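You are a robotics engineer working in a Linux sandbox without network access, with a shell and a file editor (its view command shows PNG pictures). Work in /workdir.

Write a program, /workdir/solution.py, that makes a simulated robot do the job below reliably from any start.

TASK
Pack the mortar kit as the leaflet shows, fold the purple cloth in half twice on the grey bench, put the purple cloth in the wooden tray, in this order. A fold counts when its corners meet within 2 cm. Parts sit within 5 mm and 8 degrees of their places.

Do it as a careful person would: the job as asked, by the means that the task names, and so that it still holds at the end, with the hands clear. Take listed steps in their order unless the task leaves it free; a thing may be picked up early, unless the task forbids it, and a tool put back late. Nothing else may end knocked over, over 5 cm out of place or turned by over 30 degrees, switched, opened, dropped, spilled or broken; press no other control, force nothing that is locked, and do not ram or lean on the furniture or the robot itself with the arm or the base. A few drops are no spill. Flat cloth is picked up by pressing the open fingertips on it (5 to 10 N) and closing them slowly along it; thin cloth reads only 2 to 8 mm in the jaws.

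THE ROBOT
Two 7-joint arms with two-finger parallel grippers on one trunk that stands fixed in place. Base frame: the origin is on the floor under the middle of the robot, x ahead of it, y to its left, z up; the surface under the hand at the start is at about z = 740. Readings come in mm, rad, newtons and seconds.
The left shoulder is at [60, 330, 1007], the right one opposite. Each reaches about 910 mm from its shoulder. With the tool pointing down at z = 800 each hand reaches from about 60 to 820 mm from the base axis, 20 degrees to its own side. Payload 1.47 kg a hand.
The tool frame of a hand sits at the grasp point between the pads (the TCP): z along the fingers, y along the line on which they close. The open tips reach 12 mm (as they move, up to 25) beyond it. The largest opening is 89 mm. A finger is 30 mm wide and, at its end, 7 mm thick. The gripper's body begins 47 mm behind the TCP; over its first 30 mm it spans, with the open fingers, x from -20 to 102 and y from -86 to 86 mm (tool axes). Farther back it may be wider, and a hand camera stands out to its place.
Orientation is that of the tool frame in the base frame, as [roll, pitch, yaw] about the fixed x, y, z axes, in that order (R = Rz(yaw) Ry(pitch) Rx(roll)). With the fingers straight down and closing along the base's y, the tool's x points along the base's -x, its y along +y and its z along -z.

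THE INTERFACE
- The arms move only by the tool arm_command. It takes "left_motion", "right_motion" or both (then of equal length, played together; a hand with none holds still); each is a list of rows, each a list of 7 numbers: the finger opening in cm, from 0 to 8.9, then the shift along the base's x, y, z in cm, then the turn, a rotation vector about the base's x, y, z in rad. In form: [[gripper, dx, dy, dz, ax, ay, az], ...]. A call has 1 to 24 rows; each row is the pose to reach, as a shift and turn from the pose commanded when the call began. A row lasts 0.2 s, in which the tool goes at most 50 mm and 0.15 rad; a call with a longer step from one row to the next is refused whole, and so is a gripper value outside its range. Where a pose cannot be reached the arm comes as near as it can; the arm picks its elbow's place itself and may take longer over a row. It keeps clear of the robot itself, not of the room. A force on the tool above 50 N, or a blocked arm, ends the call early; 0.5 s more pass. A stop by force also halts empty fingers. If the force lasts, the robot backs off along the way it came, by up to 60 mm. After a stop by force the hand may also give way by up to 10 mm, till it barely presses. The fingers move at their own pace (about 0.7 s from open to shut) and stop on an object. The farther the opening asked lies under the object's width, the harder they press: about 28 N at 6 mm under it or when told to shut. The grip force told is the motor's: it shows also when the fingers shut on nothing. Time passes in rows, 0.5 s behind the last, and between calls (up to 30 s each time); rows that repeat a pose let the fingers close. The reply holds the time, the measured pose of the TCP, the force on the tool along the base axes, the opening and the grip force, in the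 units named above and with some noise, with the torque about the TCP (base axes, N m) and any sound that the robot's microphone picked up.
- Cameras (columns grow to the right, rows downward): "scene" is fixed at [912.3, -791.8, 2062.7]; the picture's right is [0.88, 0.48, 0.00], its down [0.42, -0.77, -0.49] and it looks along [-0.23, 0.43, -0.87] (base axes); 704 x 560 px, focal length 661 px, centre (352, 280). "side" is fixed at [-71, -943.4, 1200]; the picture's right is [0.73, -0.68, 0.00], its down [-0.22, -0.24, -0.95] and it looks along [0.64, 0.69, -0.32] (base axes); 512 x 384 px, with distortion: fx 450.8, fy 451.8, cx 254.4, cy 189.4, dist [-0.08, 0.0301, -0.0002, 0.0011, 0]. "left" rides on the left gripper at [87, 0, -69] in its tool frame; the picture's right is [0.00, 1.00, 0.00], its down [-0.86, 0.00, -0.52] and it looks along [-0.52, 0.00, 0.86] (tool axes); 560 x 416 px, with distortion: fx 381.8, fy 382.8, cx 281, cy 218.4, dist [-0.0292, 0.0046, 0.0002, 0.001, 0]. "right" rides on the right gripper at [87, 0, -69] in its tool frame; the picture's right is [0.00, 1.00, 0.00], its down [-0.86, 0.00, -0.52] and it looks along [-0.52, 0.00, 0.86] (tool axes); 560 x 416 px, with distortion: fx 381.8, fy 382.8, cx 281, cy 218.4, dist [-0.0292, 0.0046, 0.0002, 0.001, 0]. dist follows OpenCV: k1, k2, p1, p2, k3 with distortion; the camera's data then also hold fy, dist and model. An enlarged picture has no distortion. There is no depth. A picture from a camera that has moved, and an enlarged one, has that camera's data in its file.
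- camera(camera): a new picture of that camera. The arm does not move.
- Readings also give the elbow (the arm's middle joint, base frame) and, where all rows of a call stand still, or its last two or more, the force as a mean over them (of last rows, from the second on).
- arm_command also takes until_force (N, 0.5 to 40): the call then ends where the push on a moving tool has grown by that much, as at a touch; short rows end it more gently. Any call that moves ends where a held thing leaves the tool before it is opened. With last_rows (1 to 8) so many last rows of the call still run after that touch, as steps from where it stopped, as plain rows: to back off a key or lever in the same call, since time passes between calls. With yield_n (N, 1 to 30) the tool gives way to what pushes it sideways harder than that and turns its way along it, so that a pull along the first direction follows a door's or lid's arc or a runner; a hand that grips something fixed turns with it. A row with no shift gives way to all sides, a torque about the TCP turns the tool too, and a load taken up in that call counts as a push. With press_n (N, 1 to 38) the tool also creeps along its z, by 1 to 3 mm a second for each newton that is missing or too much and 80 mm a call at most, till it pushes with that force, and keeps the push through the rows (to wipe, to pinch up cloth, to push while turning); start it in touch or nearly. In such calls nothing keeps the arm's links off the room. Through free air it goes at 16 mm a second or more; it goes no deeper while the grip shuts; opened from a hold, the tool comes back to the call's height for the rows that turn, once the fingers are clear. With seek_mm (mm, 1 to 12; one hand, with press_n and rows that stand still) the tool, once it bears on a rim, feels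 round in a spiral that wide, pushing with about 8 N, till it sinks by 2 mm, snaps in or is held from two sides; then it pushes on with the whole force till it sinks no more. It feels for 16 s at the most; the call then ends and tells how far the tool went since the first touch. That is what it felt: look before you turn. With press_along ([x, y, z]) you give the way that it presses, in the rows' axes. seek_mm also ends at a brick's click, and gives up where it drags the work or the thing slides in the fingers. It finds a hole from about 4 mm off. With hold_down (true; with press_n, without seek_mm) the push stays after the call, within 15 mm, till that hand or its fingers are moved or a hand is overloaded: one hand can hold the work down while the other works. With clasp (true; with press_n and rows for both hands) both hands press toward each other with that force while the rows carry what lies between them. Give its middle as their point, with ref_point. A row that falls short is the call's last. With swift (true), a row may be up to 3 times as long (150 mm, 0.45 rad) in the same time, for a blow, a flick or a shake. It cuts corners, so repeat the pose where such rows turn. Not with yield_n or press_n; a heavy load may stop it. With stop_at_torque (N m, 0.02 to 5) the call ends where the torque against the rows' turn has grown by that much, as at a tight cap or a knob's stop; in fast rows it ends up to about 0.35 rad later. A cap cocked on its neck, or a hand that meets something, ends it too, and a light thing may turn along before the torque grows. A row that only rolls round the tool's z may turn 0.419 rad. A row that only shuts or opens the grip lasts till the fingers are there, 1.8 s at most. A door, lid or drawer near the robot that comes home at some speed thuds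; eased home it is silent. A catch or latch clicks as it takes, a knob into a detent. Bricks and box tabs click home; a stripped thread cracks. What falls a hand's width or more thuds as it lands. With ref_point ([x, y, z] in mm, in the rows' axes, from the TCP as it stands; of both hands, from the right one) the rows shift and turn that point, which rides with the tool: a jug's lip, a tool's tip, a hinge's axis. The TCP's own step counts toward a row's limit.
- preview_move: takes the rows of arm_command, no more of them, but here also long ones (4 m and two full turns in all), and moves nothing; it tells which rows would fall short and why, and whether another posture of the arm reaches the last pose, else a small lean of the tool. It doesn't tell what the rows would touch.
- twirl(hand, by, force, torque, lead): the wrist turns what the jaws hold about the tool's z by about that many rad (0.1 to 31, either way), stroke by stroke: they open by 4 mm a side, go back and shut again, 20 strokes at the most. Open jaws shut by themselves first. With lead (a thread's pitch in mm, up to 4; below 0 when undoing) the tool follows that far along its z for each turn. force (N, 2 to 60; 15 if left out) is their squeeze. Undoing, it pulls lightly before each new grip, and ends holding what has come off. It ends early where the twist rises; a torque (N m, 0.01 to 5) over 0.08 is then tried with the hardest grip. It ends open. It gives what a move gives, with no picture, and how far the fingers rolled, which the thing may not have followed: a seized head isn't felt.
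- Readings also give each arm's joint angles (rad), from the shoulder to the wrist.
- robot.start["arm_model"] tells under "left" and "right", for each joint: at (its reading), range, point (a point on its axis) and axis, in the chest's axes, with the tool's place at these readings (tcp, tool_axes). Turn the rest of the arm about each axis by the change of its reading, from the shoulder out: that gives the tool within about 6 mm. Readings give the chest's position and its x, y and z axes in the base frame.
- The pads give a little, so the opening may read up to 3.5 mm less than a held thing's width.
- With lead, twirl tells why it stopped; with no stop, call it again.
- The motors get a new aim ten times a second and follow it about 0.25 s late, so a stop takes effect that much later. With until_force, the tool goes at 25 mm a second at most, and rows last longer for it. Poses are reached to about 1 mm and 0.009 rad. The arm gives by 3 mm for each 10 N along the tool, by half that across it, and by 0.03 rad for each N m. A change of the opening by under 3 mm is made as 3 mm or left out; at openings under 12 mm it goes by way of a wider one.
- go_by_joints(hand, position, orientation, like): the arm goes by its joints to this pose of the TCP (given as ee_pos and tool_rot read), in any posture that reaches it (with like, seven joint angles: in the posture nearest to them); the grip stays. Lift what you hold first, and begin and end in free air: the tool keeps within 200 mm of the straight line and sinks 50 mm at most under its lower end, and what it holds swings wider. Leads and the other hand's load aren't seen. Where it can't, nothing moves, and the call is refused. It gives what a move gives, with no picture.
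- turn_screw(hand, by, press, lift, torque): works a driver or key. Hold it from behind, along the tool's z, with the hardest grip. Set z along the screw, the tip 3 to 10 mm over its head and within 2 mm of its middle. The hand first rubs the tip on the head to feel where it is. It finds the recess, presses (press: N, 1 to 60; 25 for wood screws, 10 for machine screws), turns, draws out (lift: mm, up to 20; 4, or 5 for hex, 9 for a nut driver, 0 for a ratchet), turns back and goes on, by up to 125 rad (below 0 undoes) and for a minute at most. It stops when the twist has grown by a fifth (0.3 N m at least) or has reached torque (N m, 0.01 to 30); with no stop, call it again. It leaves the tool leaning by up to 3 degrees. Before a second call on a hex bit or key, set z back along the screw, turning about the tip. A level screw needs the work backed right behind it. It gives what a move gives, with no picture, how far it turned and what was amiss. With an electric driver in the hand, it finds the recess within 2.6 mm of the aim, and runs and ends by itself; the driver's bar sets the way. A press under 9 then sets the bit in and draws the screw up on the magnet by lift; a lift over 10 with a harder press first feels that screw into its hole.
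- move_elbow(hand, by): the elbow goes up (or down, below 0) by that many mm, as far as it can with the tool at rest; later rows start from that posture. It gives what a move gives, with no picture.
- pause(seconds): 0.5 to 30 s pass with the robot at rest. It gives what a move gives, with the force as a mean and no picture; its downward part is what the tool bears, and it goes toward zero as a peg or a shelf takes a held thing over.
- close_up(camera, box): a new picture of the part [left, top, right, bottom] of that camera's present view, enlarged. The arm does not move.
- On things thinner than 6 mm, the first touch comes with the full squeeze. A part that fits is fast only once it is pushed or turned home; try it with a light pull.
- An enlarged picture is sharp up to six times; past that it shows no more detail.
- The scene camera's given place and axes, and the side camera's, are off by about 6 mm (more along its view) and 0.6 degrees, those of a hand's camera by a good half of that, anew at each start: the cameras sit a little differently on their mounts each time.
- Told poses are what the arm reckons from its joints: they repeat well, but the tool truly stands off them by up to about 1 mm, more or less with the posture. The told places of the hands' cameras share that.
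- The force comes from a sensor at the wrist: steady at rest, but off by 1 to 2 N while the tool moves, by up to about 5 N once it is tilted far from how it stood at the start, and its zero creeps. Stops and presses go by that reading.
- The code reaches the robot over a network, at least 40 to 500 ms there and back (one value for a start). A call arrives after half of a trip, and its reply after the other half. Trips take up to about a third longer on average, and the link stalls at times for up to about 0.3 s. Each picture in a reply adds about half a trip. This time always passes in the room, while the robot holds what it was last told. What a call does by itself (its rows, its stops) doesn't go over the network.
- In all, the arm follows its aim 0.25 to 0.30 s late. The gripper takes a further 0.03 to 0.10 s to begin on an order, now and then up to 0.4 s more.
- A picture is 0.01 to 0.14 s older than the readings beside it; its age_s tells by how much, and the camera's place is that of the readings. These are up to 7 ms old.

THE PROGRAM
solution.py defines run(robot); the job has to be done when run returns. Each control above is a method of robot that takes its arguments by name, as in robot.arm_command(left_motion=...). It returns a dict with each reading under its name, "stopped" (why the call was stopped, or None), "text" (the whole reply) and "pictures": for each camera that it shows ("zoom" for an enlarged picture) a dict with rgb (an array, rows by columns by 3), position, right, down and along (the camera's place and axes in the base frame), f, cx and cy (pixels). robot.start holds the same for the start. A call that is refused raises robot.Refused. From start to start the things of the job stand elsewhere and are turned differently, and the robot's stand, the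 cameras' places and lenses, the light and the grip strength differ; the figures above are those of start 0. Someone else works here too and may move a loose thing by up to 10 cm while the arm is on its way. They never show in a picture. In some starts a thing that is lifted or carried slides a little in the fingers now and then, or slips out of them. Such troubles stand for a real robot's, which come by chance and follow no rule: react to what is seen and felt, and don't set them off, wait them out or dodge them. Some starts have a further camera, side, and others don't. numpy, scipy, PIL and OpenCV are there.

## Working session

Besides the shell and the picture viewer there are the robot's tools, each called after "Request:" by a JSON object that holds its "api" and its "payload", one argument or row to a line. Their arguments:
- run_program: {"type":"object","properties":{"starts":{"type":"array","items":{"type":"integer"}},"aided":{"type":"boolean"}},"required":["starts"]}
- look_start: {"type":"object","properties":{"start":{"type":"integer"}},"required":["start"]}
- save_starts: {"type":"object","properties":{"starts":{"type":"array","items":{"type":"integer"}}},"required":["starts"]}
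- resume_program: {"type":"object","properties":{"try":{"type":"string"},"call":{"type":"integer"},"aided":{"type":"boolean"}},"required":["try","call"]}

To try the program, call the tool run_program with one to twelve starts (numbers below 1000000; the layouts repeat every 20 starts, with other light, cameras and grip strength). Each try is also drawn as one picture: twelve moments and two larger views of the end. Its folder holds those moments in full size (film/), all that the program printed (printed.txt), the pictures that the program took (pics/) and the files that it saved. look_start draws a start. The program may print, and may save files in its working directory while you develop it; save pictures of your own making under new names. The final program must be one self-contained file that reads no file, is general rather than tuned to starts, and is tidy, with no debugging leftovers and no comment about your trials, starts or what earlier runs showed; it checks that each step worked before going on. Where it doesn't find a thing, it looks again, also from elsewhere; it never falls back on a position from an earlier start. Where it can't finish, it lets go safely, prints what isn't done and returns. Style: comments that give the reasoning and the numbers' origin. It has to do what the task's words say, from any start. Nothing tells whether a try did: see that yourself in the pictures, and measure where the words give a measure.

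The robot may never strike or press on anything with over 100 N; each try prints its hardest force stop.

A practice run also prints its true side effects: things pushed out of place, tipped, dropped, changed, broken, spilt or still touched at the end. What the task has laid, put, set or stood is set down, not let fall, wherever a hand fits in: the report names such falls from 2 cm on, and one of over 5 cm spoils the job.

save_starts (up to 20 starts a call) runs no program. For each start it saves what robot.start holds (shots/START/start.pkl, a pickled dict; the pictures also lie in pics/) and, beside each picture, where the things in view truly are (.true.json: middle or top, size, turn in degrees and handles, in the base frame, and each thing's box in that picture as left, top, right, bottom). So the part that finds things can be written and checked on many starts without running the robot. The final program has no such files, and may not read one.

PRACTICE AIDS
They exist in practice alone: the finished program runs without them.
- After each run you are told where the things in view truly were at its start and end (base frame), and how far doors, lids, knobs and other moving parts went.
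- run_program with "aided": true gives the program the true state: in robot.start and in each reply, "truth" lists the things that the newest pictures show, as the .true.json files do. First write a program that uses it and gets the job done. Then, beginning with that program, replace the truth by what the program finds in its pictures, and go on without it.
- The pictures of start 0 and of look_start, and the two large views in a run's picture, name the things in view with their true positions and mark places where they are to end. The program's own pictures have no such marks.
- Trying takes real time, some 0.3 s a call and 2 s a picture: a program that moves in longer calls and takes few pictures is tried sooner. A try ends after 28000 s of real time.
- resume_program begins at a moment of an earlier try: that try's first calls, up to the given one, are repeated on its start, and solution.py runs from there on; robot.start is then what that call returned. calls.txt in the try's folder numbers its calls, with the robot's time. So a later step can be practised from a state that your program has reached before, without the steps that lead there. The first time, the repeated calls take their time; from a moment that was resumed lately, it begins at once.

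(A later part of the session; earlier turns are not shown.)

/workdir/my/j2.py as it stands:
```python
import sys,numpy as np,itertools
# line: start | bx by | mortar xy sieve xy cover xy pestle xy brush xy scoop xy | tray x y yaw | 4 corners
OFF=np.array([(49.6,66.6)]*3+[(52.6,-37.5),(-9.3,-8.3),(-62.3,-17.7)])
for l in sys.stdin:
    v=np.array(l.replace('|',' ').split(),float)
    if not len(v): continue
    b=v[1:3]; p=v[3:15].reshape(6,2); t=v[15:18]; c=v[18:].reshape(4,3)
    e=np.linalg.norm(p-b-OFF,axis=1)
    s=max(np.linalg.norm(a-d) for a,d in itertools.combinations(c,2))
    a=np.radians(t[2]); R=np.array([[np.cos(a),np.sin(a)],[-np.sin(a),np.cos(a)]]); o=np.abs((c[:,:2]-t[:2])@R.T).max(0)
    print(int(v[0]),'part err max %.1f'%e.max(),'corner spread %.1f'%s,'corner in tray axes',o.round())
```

Request:
{"api": "run_program", "payload": {
  "starts": [220,221,222,223,224,225,226,227,228,229,230,231]
}}

```text
start 220: the program ran to its end; ended at 521 s after 255 calls; force stops 0; side effects: none; picture: runs/091_start220/film.png
truly, at the start (base frame, mm): brass mortar middle [434.0, 241.0, 762.0], turned 142.0 degrees; cup sieve middle [331.0, 285.0, 754.0], turned 136.0 degrees; knobbed cover middle [491.0, 108.0, 754.0], turned -13.0 degrees; brass pestle middle [478.0, 424.0, 751.0], turned -36.0 degrees; small brush middle [374.0, 84.0, 747.0], turned -93.0 degrees; powder scoop middle [374.0, -205.0, 748.0], turned -124.0 degrees; purple cloth middle [616.0, -169.0, 741.0], its own corners [[457.0, -345.0, 741.0], [739.0, -363.0, 741.0], [767.0, 0.0, 741.0], [484.0, 17.0, 741.0]], 100% lying open; grey bench top [670.0, -150.0, 740.0], turned -90.0 degrees; wipe tray top [593.0, -495.0, 745.0], turned -97.0 degrees; kit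 board middle [637.0, 178.0, 754.0], turned -90.0 degrees
truly, at the end (base frame, mm): brass mortar middle [687.0, 245.0, 774.0], turned 142.0 degrees; cup sieve middle [687.0, 245.0, 797.0], turned 136.0 degrees; knobbed cover middle [688.0, 244.0, 818.0], turned -12.0 degrees; brass pestle middle [690.0, 140.0, 770.0], turned -90.0 degrees; small brush middle [628.0, 169.0, 770.0], turned -90.0 degrees; powder scoop middle [575.0, 159.0, 771.0], turned -90.0 degrees; purple cloth middle [589.0, -471.0, 750.0], its own corners [[665.0, -394.0, 756.0], [662.0, -397.0, 749.0], [659.0, -385.0, 747.0], [659.0, -388.0, 746.0]], 28% lying open; grey bench top [670.0, -150.0, 740.0], turned -90.0 degrees; wipe tray top [594.0, -484.0, 745.0], turned -97.0 degrees; wooden tray middle [594.0, -484.0, 755.0], turned -97.0 degrees
The job is done.

start 221: the program ran to its end; ended at 543 s after 245 calls; force stops 0; side effects: none; picture: runs/091_start221/film.png
truly, at the start (base frame, mm): brass mortar middle [526.0, 527.0, 762.0], turned -14.0 degrees; cup sieve middle [450.0, 276.0, 754.0], turned 8.0 degrees; knobbed cover middle [378.0, 105.0, 754.0], turned 73.0 degrees; brass pestle middle [371.0, 435.0, 751.0], turned -60.0 degrees; small brush middle [315.0, 214.0, 747.0], turned 116.0 degrees; powder scoop middle [346.0, -63.0, 748.0], turned -166.0 degrees; purple cloth middle [565.0, -69.0, 741.0], its own corners [[406.0, -246.0, 741.0], [689.0, -263.0, 741.0], [717.0, 99.0, 741.0], [434.0, 117.0, 741.0]], 100% lying open; grey bench top [620.0, -50.0, 740.0], turned -90.0 degrees; wipe tray top [612.0, -450.0, 745.0], turned -116.0 degrees; kit board middle [587.0, 278.0, 754.0], turned -90.0 degrees; kit leaflet middle [843.0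, 308.0, 873.0], turned -93.0 degrees; wooden tray middle [612.0, -450.0, 755.0], turned -116.0 degrees
truly, at the end (base frame, mm): brass mortar middle [637.0, 345.0, 774.0], turned -14.0 degrees; cup sieve middle [637.0, 345.0, 797.0], turned -67.0 degrees; knobbed cover middle [637.0, 344.0, 818.0], turned 74.0 degrees; brass pestle middle [639.0, 239.0, 770.0], turned -90.0 degrees; small brush middle [579.0, 269.0, 770.0], turned -90.0 degrees; powder scoop middle [526.0, 258.0, 771.0], turned -90.0 degrees; purple cloth middle [603.0, -449.0, 750.0], its own corners [[696.0, -391.0, 759.0], [693.0, -390.0, 751.0], [695.0, -389.0, 748.0], [693.0, -398.0, 746.0]], 27% lying open; grey bench top [620.0, -50.0, 740.0], turned -90.0 degrees; wipe tray top [612.0, -450.0, 745.0], turned -116.0 degrees; wooden tray middle [612.0, -450.0, 755.0], turned -116.0 degrees; kit board middle [587.0, 277.0, 754.0], turned -90.0 degrees
The job is done.

start 222: the program ran to its end; ended at 585 s after 239 calls; force stops 0; side effects: none; picture: runs/091_start222/film.png
truly, at the start (base frame, mm): brass mortar middle [296.0, 172.0, 762.0], turned 19.0 degrees; cup sieve middle [429.0, 230.0, 754.0], turned 85.0 degrees; knobbed cover middle [347.0, -221.0, 754.0], turned 115.0 degrees; brass pestle middle [515.0, 376.0, 751.0], turned -141.0 degrees; small brush middle [414.0, 101.0, 747.0], turned 119.0 degrees; powder scoop middle [347.0, -5.0, 748.0], turned -15.0 degrees; purple cloth middle [588.0, -151.0, 741.0], its own corners [[432.0, -329.0, 741.0], [714.0, -343.0, 741.0], [738.0, 19.0, 741.0], [455.0, 33.0, 741.0]], 100% lying open; grey bench top [620.0, -150.0, 740.0], turned -90.0 degrees; wipe tray top [534.0, -526.0, 745.0],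 turned -110.0 degrees; kit board middle [587.0, 178.0, 754.0], turned -90.0 degrees; wooden tray middle [534.0, -526.0, 755.0], turned -110.0 degrees; kit leaflet middle [827.0, 256.0, 873.0], turned -101.0 degrees
truly, at the end (base frame, mm): brass mortar middle [637.0, 244.0, 774.0], turned 19.0 degrees; cup sieve middle [637.0, 244.0, 797.0], turned 85.0 degrees; knobbed cover middle [638.0, 245.0, 818.0], turned 115.0 degrees; brass pestle middle [640.0, 139.0, 770.0], turned 90.0 degrees; small brush middle [578.0, 171.0, 770.0], turned -91.0 degrees; powder scoop middle [525.0, 160.0, 771.0], turned -90.0 degrees; purple cloth middle [530.0, -523.0, 750.0], its own corners [[621.0, -466.0, 757.0], [618.0, -460.0, 751.0], [621.0, -460.0, 748.0], [619.0, -466.0, 746.0]], 27% lying open; grey bench top [620.0, -150.0, 740.0], turned -90.0 degrees; wipe tray top [534.0, -526.0, 745.0], turned -110.0 degrees; wooden tray middle [534.0, -526.0, 755.0], turned -110.0 degrees; kit board middle [587.0, 178.0, 754.0], turned -90.0 degrees
The job is done.

start 223: the program ran to its end; ended at 484 s after 245 calls; force stops 0; side effects: none; picture: runs/091_start223/film.png
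truly, at the start (base frame, mm): brass mortar middle [375.0, 322.0, 762.0], turned 92.0 degrees; cup sieve middle [344.0, 179.0, 754.0], turned 82.0 degrees; knobbed cover middle [440.0, 198.0, 754.0], turned 95.0 degrees; brass pestle middle [414.0, 492.0, 751.0], turned 23.0 degrees; small brush middle [299.0, 288.0, 747.0], turned -96.0 degrees; powder scoop middle [352.0, -54.0, 748.0], turned 166.0 degrees; purple cloth middle [565.0, -69.0, 741.0], its own corners [[407.0, -245.0, 741.0], [689.0, -263.0, 741.0], [717.0, 100.0, 741.0], [434.0, 117.0, 741.0]], 100% lying open; grey bench top [620.0, -50.0, 740.0], turned -90.0 degrees; wipe tray top [592.0, -435.0, 745.0], turned -105.0 degrees; kit board middle [587.0, 278.0, 754.0], turned -90.0 degrees; kit leaflet middle [813.0, 339.0, 873.0], turned -90.0 degrees
truly, at the end (base frame, mm): brass mortar middle [637.0, 343.0, 774.0], turned 92.0 degrees; cup sieve middle [636.0, 344.0, 797.0], turned 82.0 degrees; knobbed cover middle [636.0, 345.0, 818.0], turned 95.0 degrees; brass pestle middle [640.0, 241.0, 770.0], turned -90.0 degrees; small brush middle [578.0, 270.0, 770.0], turned -89.0 degrees; powder scoop middle [526.0, 259.0, 771.0], turned -89.0 degrees; purple cloth middle [588.0, -434.0, 750.0], its own corners [[674.0, -368.0, 758.0], [671.0, -362.0, 752.0], [673.0, -363.0, 748.0], [670.0, -368.0, 746.0]], 27% lying open; grey bench top [620.0, -50.0, 740.0], turned -90.0 degrees; wipe tray top [592.0, -435.0, 745.0], turned -105.0 degrees; wooden tray middle [592.0, -435.0, 755.0], turned -105.0 degrees; kit board middle [587.0, 278.0, 754.0], turned -90.0 degrees
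The job is done.

start 224: the program ran to its end; ended at 511 s after 260 calls; force stops 0; side effects: none; picture: runs/091_start224/film.png
truly, at the start (base frame, mm): brass mortar middle [533.0, 458.0, 762.0], turned 109.0 degrees; cup sieve middle [337.0, 235.0, 754.0], turned -91.0 degrees; knobbed cover middle [378.0, 127.0, 754.0], turned -105.0 degrees; brass pestle middle [368.0, 399.0, 751.0], turned 16.0 degrees; small brush middle [279.0, 122.0, 747.0], turned 77.0 degrees; powder scoop middle [337.0, -7.0, 748.0], turned 92.0 degrees; purple cloth middle [531.0, -132.0, 741.0], its own corners [[360.0, -297.0, 741.0], [640.0, -333.0, 741.0], [694.0, 25.0, 741.0], [413.0, 63.0, 741.0]], 100% lying open; grey bench top [570.0, -100.0, 740.0], turned -90.0 degrees; wipe tray top [475.0, -450.0, 745.0], turned -80.0 degrees; kit board middle [537.0, 228.0, 754.0], turned -90.0 degrees; wooden tray middle [475.0, -450.0, 755.0], turned -80.0 degrees
truly, at the end (base frame, mm): brass mortar middle [587.0, 295.0, 774.0], turned 109.0 degrees; cup sieve middle [587.0, 294.0, 797.0], turned -88.0 degrees; knobbed cover middle [586.0, 294.0, 818.0], turned -105.0 degrees; brass pestle middle [589.0, 189.0, 770.0], turned -90.0 degrees; small brush middle [528.0, 218.0, 770.0], turned -90.0 degrees; powder scoop middle [475.0, 211.0, 771.0], turned -90.0 degrees; purple cloth middle [475.0, -455.0, 751.0], its own corners [[527.0, -356.0, 757.0], [524.0, -360.0, 750.0], [528.0, -358.0, 748.0], [529.0, -367.0, 746.0]], 27% lying open; grey bench top [570.0, -100.0, 740.0], turned -90.0 degrees; wipe tray top [475.0, -450.0, 745.0], turned -80.0 degrees; wooden tray middle [475.0, -450.0, 755.0], turned -80.0 degrees; kit board middle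 [537.0, 228.0, 754.0], turned -90.0 degrees
The job is done.

start 225: the program ran to its end; ended at 602 s after 259 calls; force stops 0; side effects: none; picture: runs/091_start225/film.png
truly, at the start (base frame, mm): brass mortar middle [502.0, 554.0, 762.0], turned 138.0 degrees; cup sieve middle [370.0, 390.0, 754.0], turned 82.0 degrees; knobbed cover middle [381.0, 518.0, 754.0], turned -54.0 degrees; brass pestle middle [275.0, 330.0, 751.0], turned -92.0 degrees; small brush middle [412.0, 248.0, 747.0], turned -106.0 degrees; powder scoop middle [337.0, 135.0, 748.0], turned 90.0 degrees; purple cloth middle [591.0, 18.0, 741.0], its own corners [[435.0, -160.0, 741.0], [718.0, -174.0, 741.0], [741.0, 189.0, 741.0], [458.0, 202.0, 741.0]], 100% lying open; grey bench top [620.0, 0.0, 740.0], turned -90.0 degrees; wipe tray top [550.0, -375.0, 745.0], turned -71.0 degrees; wooden tray middle [550.0, -375.0, 755.0], turned -71.0 degrees; kit board middle [587.0, 328.0, 754.0], turned -90.0 degrees
truly, at the end (base frame, mm): brass mortar middle [637.0, 394.0, 774.0], turned 138.0 degrees; cup sieve middle [637.0, 394.0, 797.0], turned 82.0 degrees; knobbed cover middle [637.0, 393.0, 818.0], turned -54.0 degrees; brass pestle middle [640.0, 288.0, 770.0], turned 90.0 degrees; small brush middle [578.0, 320.0, 770.0], turned -90.0 degrees; powder scoop middle [525.0, 309.0, 771.0], turned -91.0 degrees; purple cloth middle [551.0, -373.0, 750.0], its own corners [[588.0, -269.0, 758.0], [585.0, -270.0, 750.0], [587.0, -268.0, 748.0], [588.0, -274.0, 746.0]], 27% lying open; grey bench top [620.0, 0.0, 740.0], turned -90.0 degrees; wipe tray top [550.0, -375.0, 745.0], turned -71.0 degrees; wooden tray middle [550.0, -375.0, 755.0], turned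 -71.0 degrees; kit board middle [587.0, 328.0, 754.0], turned -90.0 degrees; kit leaflet middle [804.0, 410.0, 873.0], turned -85.0 degrees
The job is done.

start 226: the program ran to its end; ended at 544 s after 239 calls; force stops 0; side effects: none; picture: runs/091_start226/film.png
truly, at the start (base frame, mm): brass mortar middle [443.0, 528.0, 762.0], turned 106.0 degrees; cup sieve middle [362.0, 335.0, 754.0], turned 52.0 degrees; knobbed cover middle [365.0, 215.0, 754.0], turned 81.0 degrees; brass pestle middle [261.0, 411.0, 751.0], turned 87.0 degrees; small brush middle [271.0, 239.0, 747.0], turned -108.0 degrees; powder scoop middle [305.0, 0.0, 748.0], turned 89.0 degrees; purple cloth middle [527.0, -30.0, 741.0], its own corners [[366.0, -204.0, 741.0], [648.0, -226.0, 741.0], [682.0, 136.0, 741.0], [399.0, 158.0, 741.0]], 100% lying open; grey bench top [570.0, 0.0, 740.0], turned -90.0 degrees; wipe tray top [541.0, -392.0, 745.0], turned -88.0 degrees; kit board middle [537.0, 328.0, 754.0], turned -90.0 degrees; kit leaflet middle [786.0, 254.0, 873.0], turned -93.0 degrees; wooden tray middle [541.0, -392.0, 755.0], turned -88.0 degrees
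truly, at the end (base frame, mm): brass mortar middle [587.0, 393.0, 774.0], turned 105.0 degrees; cup sieve middle [587.0, 394.0, 797.0], turned 53.0 degrees; knobbed cover middle [587.0, 395.0, 818.0], turned 81.0 degrees; brass pestle middle [590.0, 290.0, 770.0], turned -90.0 degrees; small brush middle [529.0, 319.0, 770.0], turned -90.0 degrees; powder scoop middle [475.0, 310.0, 771.0], turned -90.0 degrees; purple cloth middle [535.0, -390.0, 750.0], its own corners [[598.0, -301.0, 756.0], [593.0, -298.0, 752.0], [596.0, -297.0, 748.0], [596.0, -304.0, 746.0]], 27% lying open; grey bench top [570.0, 0.0, 740.0], turned -90.0 degrees; wipe tray top [541.0, -392.0, 745.0], turned -88.0 degrees; wooden tray middle [541.0, -392.0, 755.0], turned -88.0 degrees; kit board middle [537.0, 327.0, 754.0], turned -90.0 degrees
The job is done.

start 227: the program ran to its end; ended at 621 s after 252 calls; force stops 0; side effects: none; picture: runs/091_start227/film.png
truly, at the start (base frame, mm): brass mortar middle [309.0, 228.0, 762.0], turned 92.0 degrees; cup sieve middle [442.0, 260.0, 754.0], turned 84.0 degrees; knobbed cover middle [431.0, 102.0, 754.0], turned -87.0 degrees; brass pestle middle [436.0, 386.0, 751.0], turned 132.0 degrees; small brush middle [330.0, 129.0, 747.0], turned 37.0 degrees; powder scoop middle [330.0, -78.0, 748.0], turned 135.0 degrees; purple cloth middle [565.0, -119.0, 741.0], its own corners [[407.0, -295.0, 741.0], [689.0, -313.0, 741.0], [717.0, 50.0, 741.0], [434.0, 67.0, 741.0]], 100% lying open; grey bench top [620.0, -100.0, 740.0], turned -90.0 degrees; wipe tray top [501.0, -491.0, 745.0], turned -64.0 degrees; kit board middle [587.0, 228.0, 754.0], turned -90.0 degrees; wooden tray middle [501.0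, -491.0, 755.0], turned -64.0 degrees; kit leaflet middle [836.0, 179.0, 873.0], turned -87.0 degrees
truly, at the end (base frame, mm): brass mortar middle [637.0, 294.0, 774.0], turned 92.0 degrees; cup sieve middle [637.0, 293.0, 797.0], turned 24.0 degrees; knobbed cover middle [637.0, 293.0, 818.0], turned -82.0 degrees; brass pestle middle [641.0, 189.0, 770.0], turned 90.0 degrees; small brush middle [578.0, 220.0, 770.0], turned -90.0 degrees; powder scoop middle [524.0, 208.0, 771.0], turned -90.0 degrees; purple cloth middle [504.0, -488.0, 750.0], its own corners [[530.0, -383.0, 757.0], [527.0, -383.0, 751.0], [529.0, -380.0, 748.0], [530.0, -386.0, 746.0]], 27% lying open; grey bench top [620.0, -100.0, 740.0], turned -90.0 degrees; wipe tray top [501.0, -491.0, 745.0], turned -64.0 degrees; wooden tray middle [501.0, -491.0, 755.0], turned -64.0 degrees; kit board middle [587.0, 228.0, 754.0], turned -90.0 degrees
The job is done.

start 228: the program ran to its end; ended at 502 s after 239 calls; force stops 0; side effects: none; picture: runs/091_start228/film.png
truly, at the start (base frame, mm): brass mortar middle [469.0, 489.0, 762.0], turned 50.0 degrees; cup sieve middle [410.0, 322.0, 754.0], turned 80.0 degrees; knobbed cover middle [425.0, 239.0, 754.0], turned 88.0 degrees; brass pestle middle [389.0, 463.0, 751.0], turned -92.0 degrees; small brush middle [337.0, 242.0, 747.0], turned 85.0 degrees; powder scoop middle [335.0, 117.0, 748.0], turned -145.0 degrees; purple cloth middle [578.0, -1.0, 741.0], its own corners [[412.0, -170.0, 741.0], [693.0, -200.0, 741.0], [738.0, 160.0, 741.0], [456.0, 191.0, 741.0]], 100% lying open; grey bench top [620.0, 0.0, 740.0], turned -90.0 degrees; wipe tray top [612.0, -380.0, 745.0], turned -97.0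 degrees; kit board middle [587.0, 328.0, 754.0], turned -90.0 degrees
truly, at the end (base frame, mm): brass mortar middle [637.0, 394.0, 774.0], turned 51.0 degrees; cup sieve middle [637.0, 393.0, 797.0], turned 80.0 degrees; knobbed cover middle [637.0, 393.0, 818.0], turned 88.0 degrees; brass pestle middle [640.0, 289.0, 770.0], turned 90.0 degrees; small brush middle [579.0, 321.0, 770.0], turned -91.0 degrees; powder scoop middle [526.0, 309.0, 771.0], turned -90.0 degrees; purple cloth middle [614.0, -379.0, 750.0], its own corners [[693.0, -300.0, 758.0], [688.0, -299.0, 752.0], [691.0, -299.0, 748.0], [690.0, -307.0, 746.0]], 27% lying open; grey bench top [620.0, 0.0, 740.0], turned -90.0 degrees; wipe tray top [612.0, -380.0, 745.0], turned -97.0 degrees; wooden tray middle [612.0, -380.0, 755.0], turned -97.0 degrees; kit board middle [587.0, 328.0, 754.0], turned -90.0 degrees
The job is done.

start 229: the program ran to its end; ended at 483 s after 244 calls; force stops 0; side effects: none; picture: runs/091_start229/film.png
truly, at the start (base frame, mm): brass mortar middle [372.0, 303.0, 762.0], turned 136.0 degrees; cup sieve middle [449.0, 218.0, 754.0], turned 92.0 degrees; knobbed cover middle [430.0, 101.0, 754.0], turned 107.0 degrees; brass pestle middle [331.0, 64.0, 751.0], turned -134.0 degrees; small brush middle [325.0, 182.0, 747.0], turned -137.0 degrees; powder scoop middle [343.0, -82.0, 748.0], turned -172.0 degrees; purple cloth middle [566.0, -169.0, 741.0], its own corners [[407.0, -345.0, 741.0], [689.0, -363.0, 741.0], [717.0, 0.0, 741.0], [434.0, 17.0, 741.0]], 100% lying open; grey bench top [620.0, -150.0, 740.0], turned -90.0 degrees; wipe tray top [432.0, -495.0, 745.0], turned -95.0 degrees; kit board middle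 [587.0, 178.0, 754.0], turned -90.0 degrees
truly, at the end (base frame, mm): brass mortar middle [636.0, 245.0, 774.0], turned 136.0 degrees; cup sieve middle [637.0, 244.0, 797.0], turned 78.0 degrees; knobbed cover middle [637.0, 243.0, 818.0], turned 105.0 degrees; brass pestle middle [640.0, 139.0, 770.0], turned -90.0 degrees; small brush middle [579.0, 170.0, 770.0], turned -90.0 degrees; powder scoop middle [524.0, 160.0, 771.0], turned -90.0 degrees; purple cloth middle [431.0, -494.0, 750.0], its own corners [[504.0, -416.0, 758.0], [501.0, -412.0, 751.0], [505.0, -412.0, 748.0], [503.0, -417.0, 746.0]], 27% lying open; grey bench top [620.0, -150.0, 740.0], turned -90.0 degrees; wipe tray top [432.0, -495.0, 745.0], turned -95.0 degrees; wooden tray middle [432.0, -495.0, 755.0], turned -95.0 degrees; kit board middle [587.0, 178.0, 754.0], turned -90.0 degrees
The job is done.

start 230: the program ran to its end; ended at 586 s after 255 calls; force stops 0; side effects: none; picture: runs/091_start230/film.png
truly, at the start (base frame, mm): brass mortar middle [491.0, 503.0, 762.0], turned 29.0 degrees; cup sieve middle [357.0, 312.0, 754.0], turned -93.0 degrees; knobbed cover middle [399.0, 228.0, 754.0], turned 104.0 degrees; brass pestle middle [344.0, 501.0, 751.0], turned -179.0 degrees; small brush middle [277.0, 216.0, 747.0], turned -86.0 degrees; powder scoop middle [311.0, 83.0, 748.0], turned 82.0 degrees; purple cloth middle [524.0, -45.0, 741.0], its own corners [[366.0, -222.0, 741.0], [649.0, -238.0, 741.0], [675.0, 124.0, 741.0], [393.0, 140.0, 741.0]], 100% lying open; grey bench top [570.0, -50.0, 740.0], turned -90.0 degrees; wipe tray top [448.0, -408.0, 745.0], turned -102.0 degrees; kit board middle [537.0, 278.0, 754.0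], turned -90.0 degrees; kit leaflet middle [803.0, 294.0, 873.0], turned -95.0 degrees
truly, at the end (base frame, mm): brass mortar middle [587.0, 343.0, 774.0], turned 29.0 degrees; cup sieve middle [587.0, 344.0, 797.0], turned -138.0 degrees; knobbed cover middle [587.0, 344.0, 818.0], turned 104.0 degrees; brass pestle middle [590.0, 240.0, 770.0], turned 91.0 degrees; small brush middle [529.0, 270.0, 770.0], turned -90.0 degrees; powder scoop middle [476.0, 261.0, 771.0], turned -90.0 degrees; purple cloth middle [450.0, -406.0, 750.0], its own corners [[535.0, -335.0, 756.0], [532.0, -335.0, 752.0], [533.0, -333.0, 748.0], [531.0, -338.0, 746.0]], 27% lying open; grey bench top [570.0, -50.0, 740.0], turned -90.0 degrees; wipe tray top [448.0, -408.0, 745.0], turned -102.0 degrees; wooden tray middle [448.0, -408.0, 755.0], turned -102.0 degrees; kit board middle [537.0, 277.0, 754.0], turned -90.0 degrees
The job is done.

start 231: the program ran to its end; ended at 565 s after 258 calls; force stops 0; side effects: none; picture: runs/091_start231/film.png
truly, at the start (base frame, mm): brass mortar middle [505.0, 438.0, 762.0], turned -14.0 degrees; cup sieve middle [451.0, 250.0, 754.0], turned 93.0 degrees; knobbed cover middle [494.0, 169.0, 754.0], turned 78.0 degrees; brass pestle middle [390.0, 366.0, 751.0], turned 113.0 degrees; small brush middle [383.0, 151.0, 747.0], turned -135.0 degrees; powder scoop middle [375.0, -72.0, 748.0], turned -90.0 degrees; purple cloth middle [626.0, -127.0, 741.0], its own corners [[454.0, -291.0, 741.0], [735.0, -329.0, 741.0], [789.0, 30.0, 741.0], [508.0, 68.0, 741.0]], 100% lying open; grey bench top [670.0, -100.0, 740.0], turned -90.0 degrees; wipe tray top [521.0, -460.0, 745.0], turned -89.0 degrees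; wooden tray middle [521.0, -460.0, 755.0], turned -89.0 degrees; kit board middle [637.0, 228.0, 754.0], turned -90.0 degrees
truly, at the end (base frame, mm): brass mortar middle [687.0, 295.0, 774.0], turned -14.0 degrees; cup sieve middle [687.0, 295.0, 797.0], turned 101.0 degrees; knobbed cover middle [687.0, 295.0, 818.0], turned 78.0 degrees; brass pestle middle [690.0, 189.0, 770.0], turned 90.0 degrees; small brush middle [629.0, 220.0, 770.0], turned -90.0 degrees; powder scoop middle [576.0, 211.0, 771.0], turned -90.0 degrees; purple cloth middle [516.0, -459.0, 750.0], its own corners [[578.0, -372.0, 759.0], [575.0, -368.0, 752.0], [578.0, -368.0, 748.0], [578.0, -374.0, 746.0]], 27% lying open; grey bench top [670.0, -100.0, 740.0], turned -90.0 degrees; wipe tray top [521.0, -460.0, 745.0], turned -89.0 degrees; wooden tray middle [521.0, -460.0, 755.0], turned -89.0 degrees; kit board middle [637.0, 228.0, 754.0], turned -90.0 degrees
The job is done.
```

```bash
cd /workdir; python my/j2.py <<'E'
220 637 178|687 245 687 245 688 244 690 140 628 169 575 159|594 -484 -97|665 -394 756 662 -397 749 659 -385 747 659 -388 746
221 587 277|637 345 637 345 637 344 639 239 579 269 526 258|612 -450 -116|696 -391 759 693 -390 751 695 -389 748 693 -398 746
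222 587 178|637 244 637 244 638 245 640 139 578 171 525 160|534 -526 -110|621 -466 757 618 -460 751 621 -460 748 619 -466 746
223 587 278|637 343 636 344 636 345 640 241 578 270 526 259|592 -435 -105|674 -368 758 671 -362 752 673 -363 748 670 -368 746
224 537 228|587 295 587 294 586 294 589 189 528 218 475 211|475 -450 -80|527 -356 757 524 -360 750 528 -358 748 529 -367 746
225 587 328|637 394 637 394 637 393 640 288 578 320 525 309|550 -375 -71|588 -269 758 585 -270 750 587 -268 748 588 -274 746
226 537 327|587 393 587 394 587 395 590 290 529 319 475 310|541 -392 -88|598 -301 756 593 -298 752 596 -297 748 596 -304 746
227 587 228|637 294 637 293 637 293 641 189 578 220 524 208|501 -491 -64|530 -383 757 527 -383 751 529 -380 748 530 -386 746
228 587 328|637 394 637 393 637 393 640 289 579 321 526 309|612 -380 -97|693 -300 758 688 -299 752 691 -299 748 690 -307 746
229 587 178|636 245 637 244 637 243 640 139 579 170 524 160|432 -495 -95|504 -416 758 501 -412 751 505 -412 748 503 -417 746
230 537 277|587 343 587 344 587 344 590 240 529 270 476 261|448 -408 -102|535 -335 756 532 -335 752 533 -333 748 531 -338 746
231 637 228|687 295 687 295 687 295 690 189 629 220 576 211|521 -460 -89|578 -372 759 575 -368 752 578 -368 748 578 -374 746
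E
ls runs/091_start220 runs/091_start220/film | head -40; head -5 runs/091_start227/calls.txt
```

```text
220 part err max 1.5 corner spread 14.1 corner in tray axes [106.  60.]
221 part err max 1.8 corner spread 15.1 corner in tray axes [91. 50.]
222 part err max 1.6 corner spread 11.2 corner in tray axes [92. 61.]
223 part err max 1.8 corner spread 12.6 corner in tray axes [91. 62.]
224 part err max 1.7 corner spread 15.7 corner in tray axes [84. 68.]
225 part err max 2.5 corner spread 13.0 corner in tray axes [89. 70.]
226 part err max 1.5 corner spread 10.6 corner in tray axes [93. 60.]
227 part err max 2.4 corner spread 11.4 corner in tray axes [87. 74.]
228 part err max 1.8 corner spread 14.2 corner in tray axes [90. 71.]
229 part err max 1.6 corner spread 12.1 corner in tray axes [89. 65.]
230 part err max 2.1 corner spread 11.2 corner in tray axes [91. 70.]
231 part err max 1.6 corner spread 13.2 corner in tray axes [91. 59.]
runs/091_start220:
calls.txt
film
film.png
pics
printed.txt
solution.py

runs/091_start220/film:
00_0s.png
01_20s.png
02_51s.png
03_101s.png
04_129s.png
05_153s.png
06_197s.png
07_235s.png
08_305s.png
09_366s.png
10_456s.png
11_521s.png
1 2.2 s go_by_joints
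2 4.6 s go_by_joints
3 5.7 s go_by_joints
4 6.8 s arm_command
5 7.2 s camera
```

View /workdir/runs/091_start220/film.png

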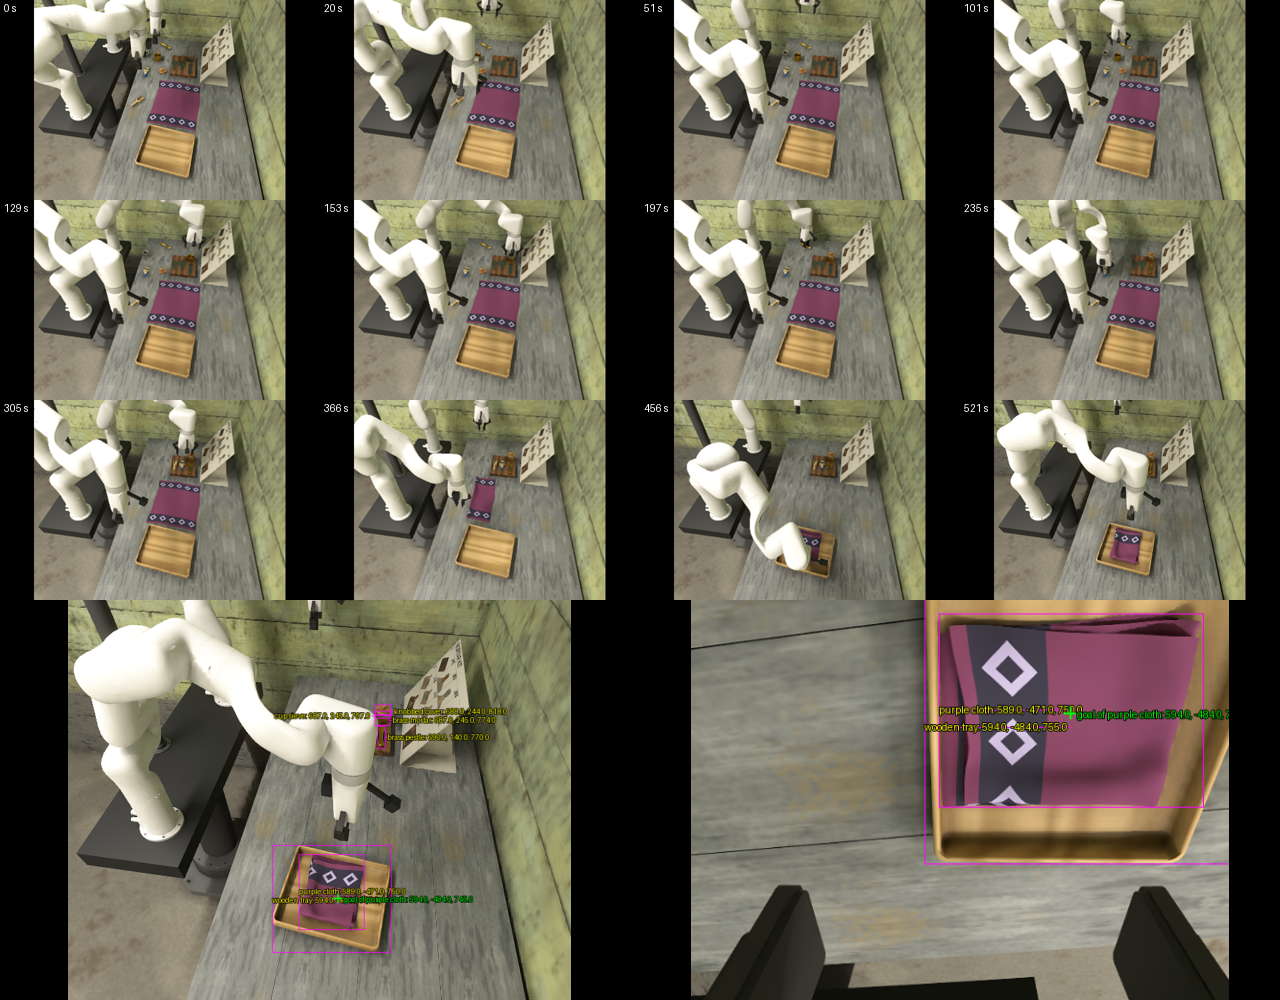

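```bash
cd /workdir && ls runs/091_start220/pics/*.png | tail -14; tail -62 runs/091_start220/calls.txt | awk '{printf "%s:%s:%s ",$1,$2,substr($4,1,3)}'; python - <<'E'
import glob,cv2,numpy as np
fs=sorted(glob.glob('/workdir/runs/091_start220/pics/*right*.png'))[-9:]
I=[cv2.resize(cv2.imread(f),(420,312)) for f in fs]
for i,f in zip(I,fs): cv2.putText(i,f.split('/')[-1],(5,20),0,0.6,(0,255,255),2)
cv2.imwrite('/workdir/my/m.png',np.vstack([np.hstack(I[k:k+3]) for k in (0,3,6)]))
E
```

```text
runs/091_start220/pics/231_right.png
runs/091_start220/pics/233_right.png
runs/091_start220/pics/235_right.png
runs/091_start220/pics/237_right.png
runs/091_start220/pics/239_right.png
runs/091_start220/pics/258_right.png
runs/091_start220/pics/260_right.png
runs/091_start220/pics/262_right.png
runs/091_start220/pics/271_right.png
runs/091_start220/pics/273_right.png
runs/091_start220/pics/281_right.png
runs/091_start220/pics/283_right.png
runs/091_start220/pics/285_left.png
runs/091_start220/pics/289_left.png
194:412.9:arm 195:413.8:arm 196:415.0:arm 197:416.2:arm 198:416.3:cam 199:417.9:arm 200:418.0:cam 201:421.7:arm 202:421.8:cam 203:426.3:arm 204:426.4:cam 205:428.8:arm 206:428.8:cam 207:433.0:arm 208:434.4:arm 209:437.2:arm 210:438.9:arm 211:440.6:arm 212:443.8:arm 213:445.6:arm 214:447.2:arm 215:449.0:go_ 216:452.4:arm 217:456.0:arm 218:457.4:arm 219:458.8:arm 220:460.4:arm 221:461.4:arm 222:463.2:arm 223:463.3:cam 224:465.9:arm 225:465.9:cam 226:467.7:arm 227:467.8:cam 228:469.2:arm 229:473.6:arm 230:476.0:arm 231:477.2:arm 232:478.8:arm 233:480.0:arm 234:481.8:arm 235:481.9:cam 236:483.5:arm 237:483.6:cam 238:485.9:arm 239:490.4:arm 240:492.8:arm 241:494.0:arm 242:495.6:arm 243:496.8:arm 244:498.6:arm 245:498.6:cam 246:501.1:arm 247:501.1:cam 248:504.8:arm 249:504.9:cam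 250:510.4:arm 251:511.6:arm 252:511.7:cam 253:515.2:arm 254:518.4:go_ 255:520.6:arm 
```

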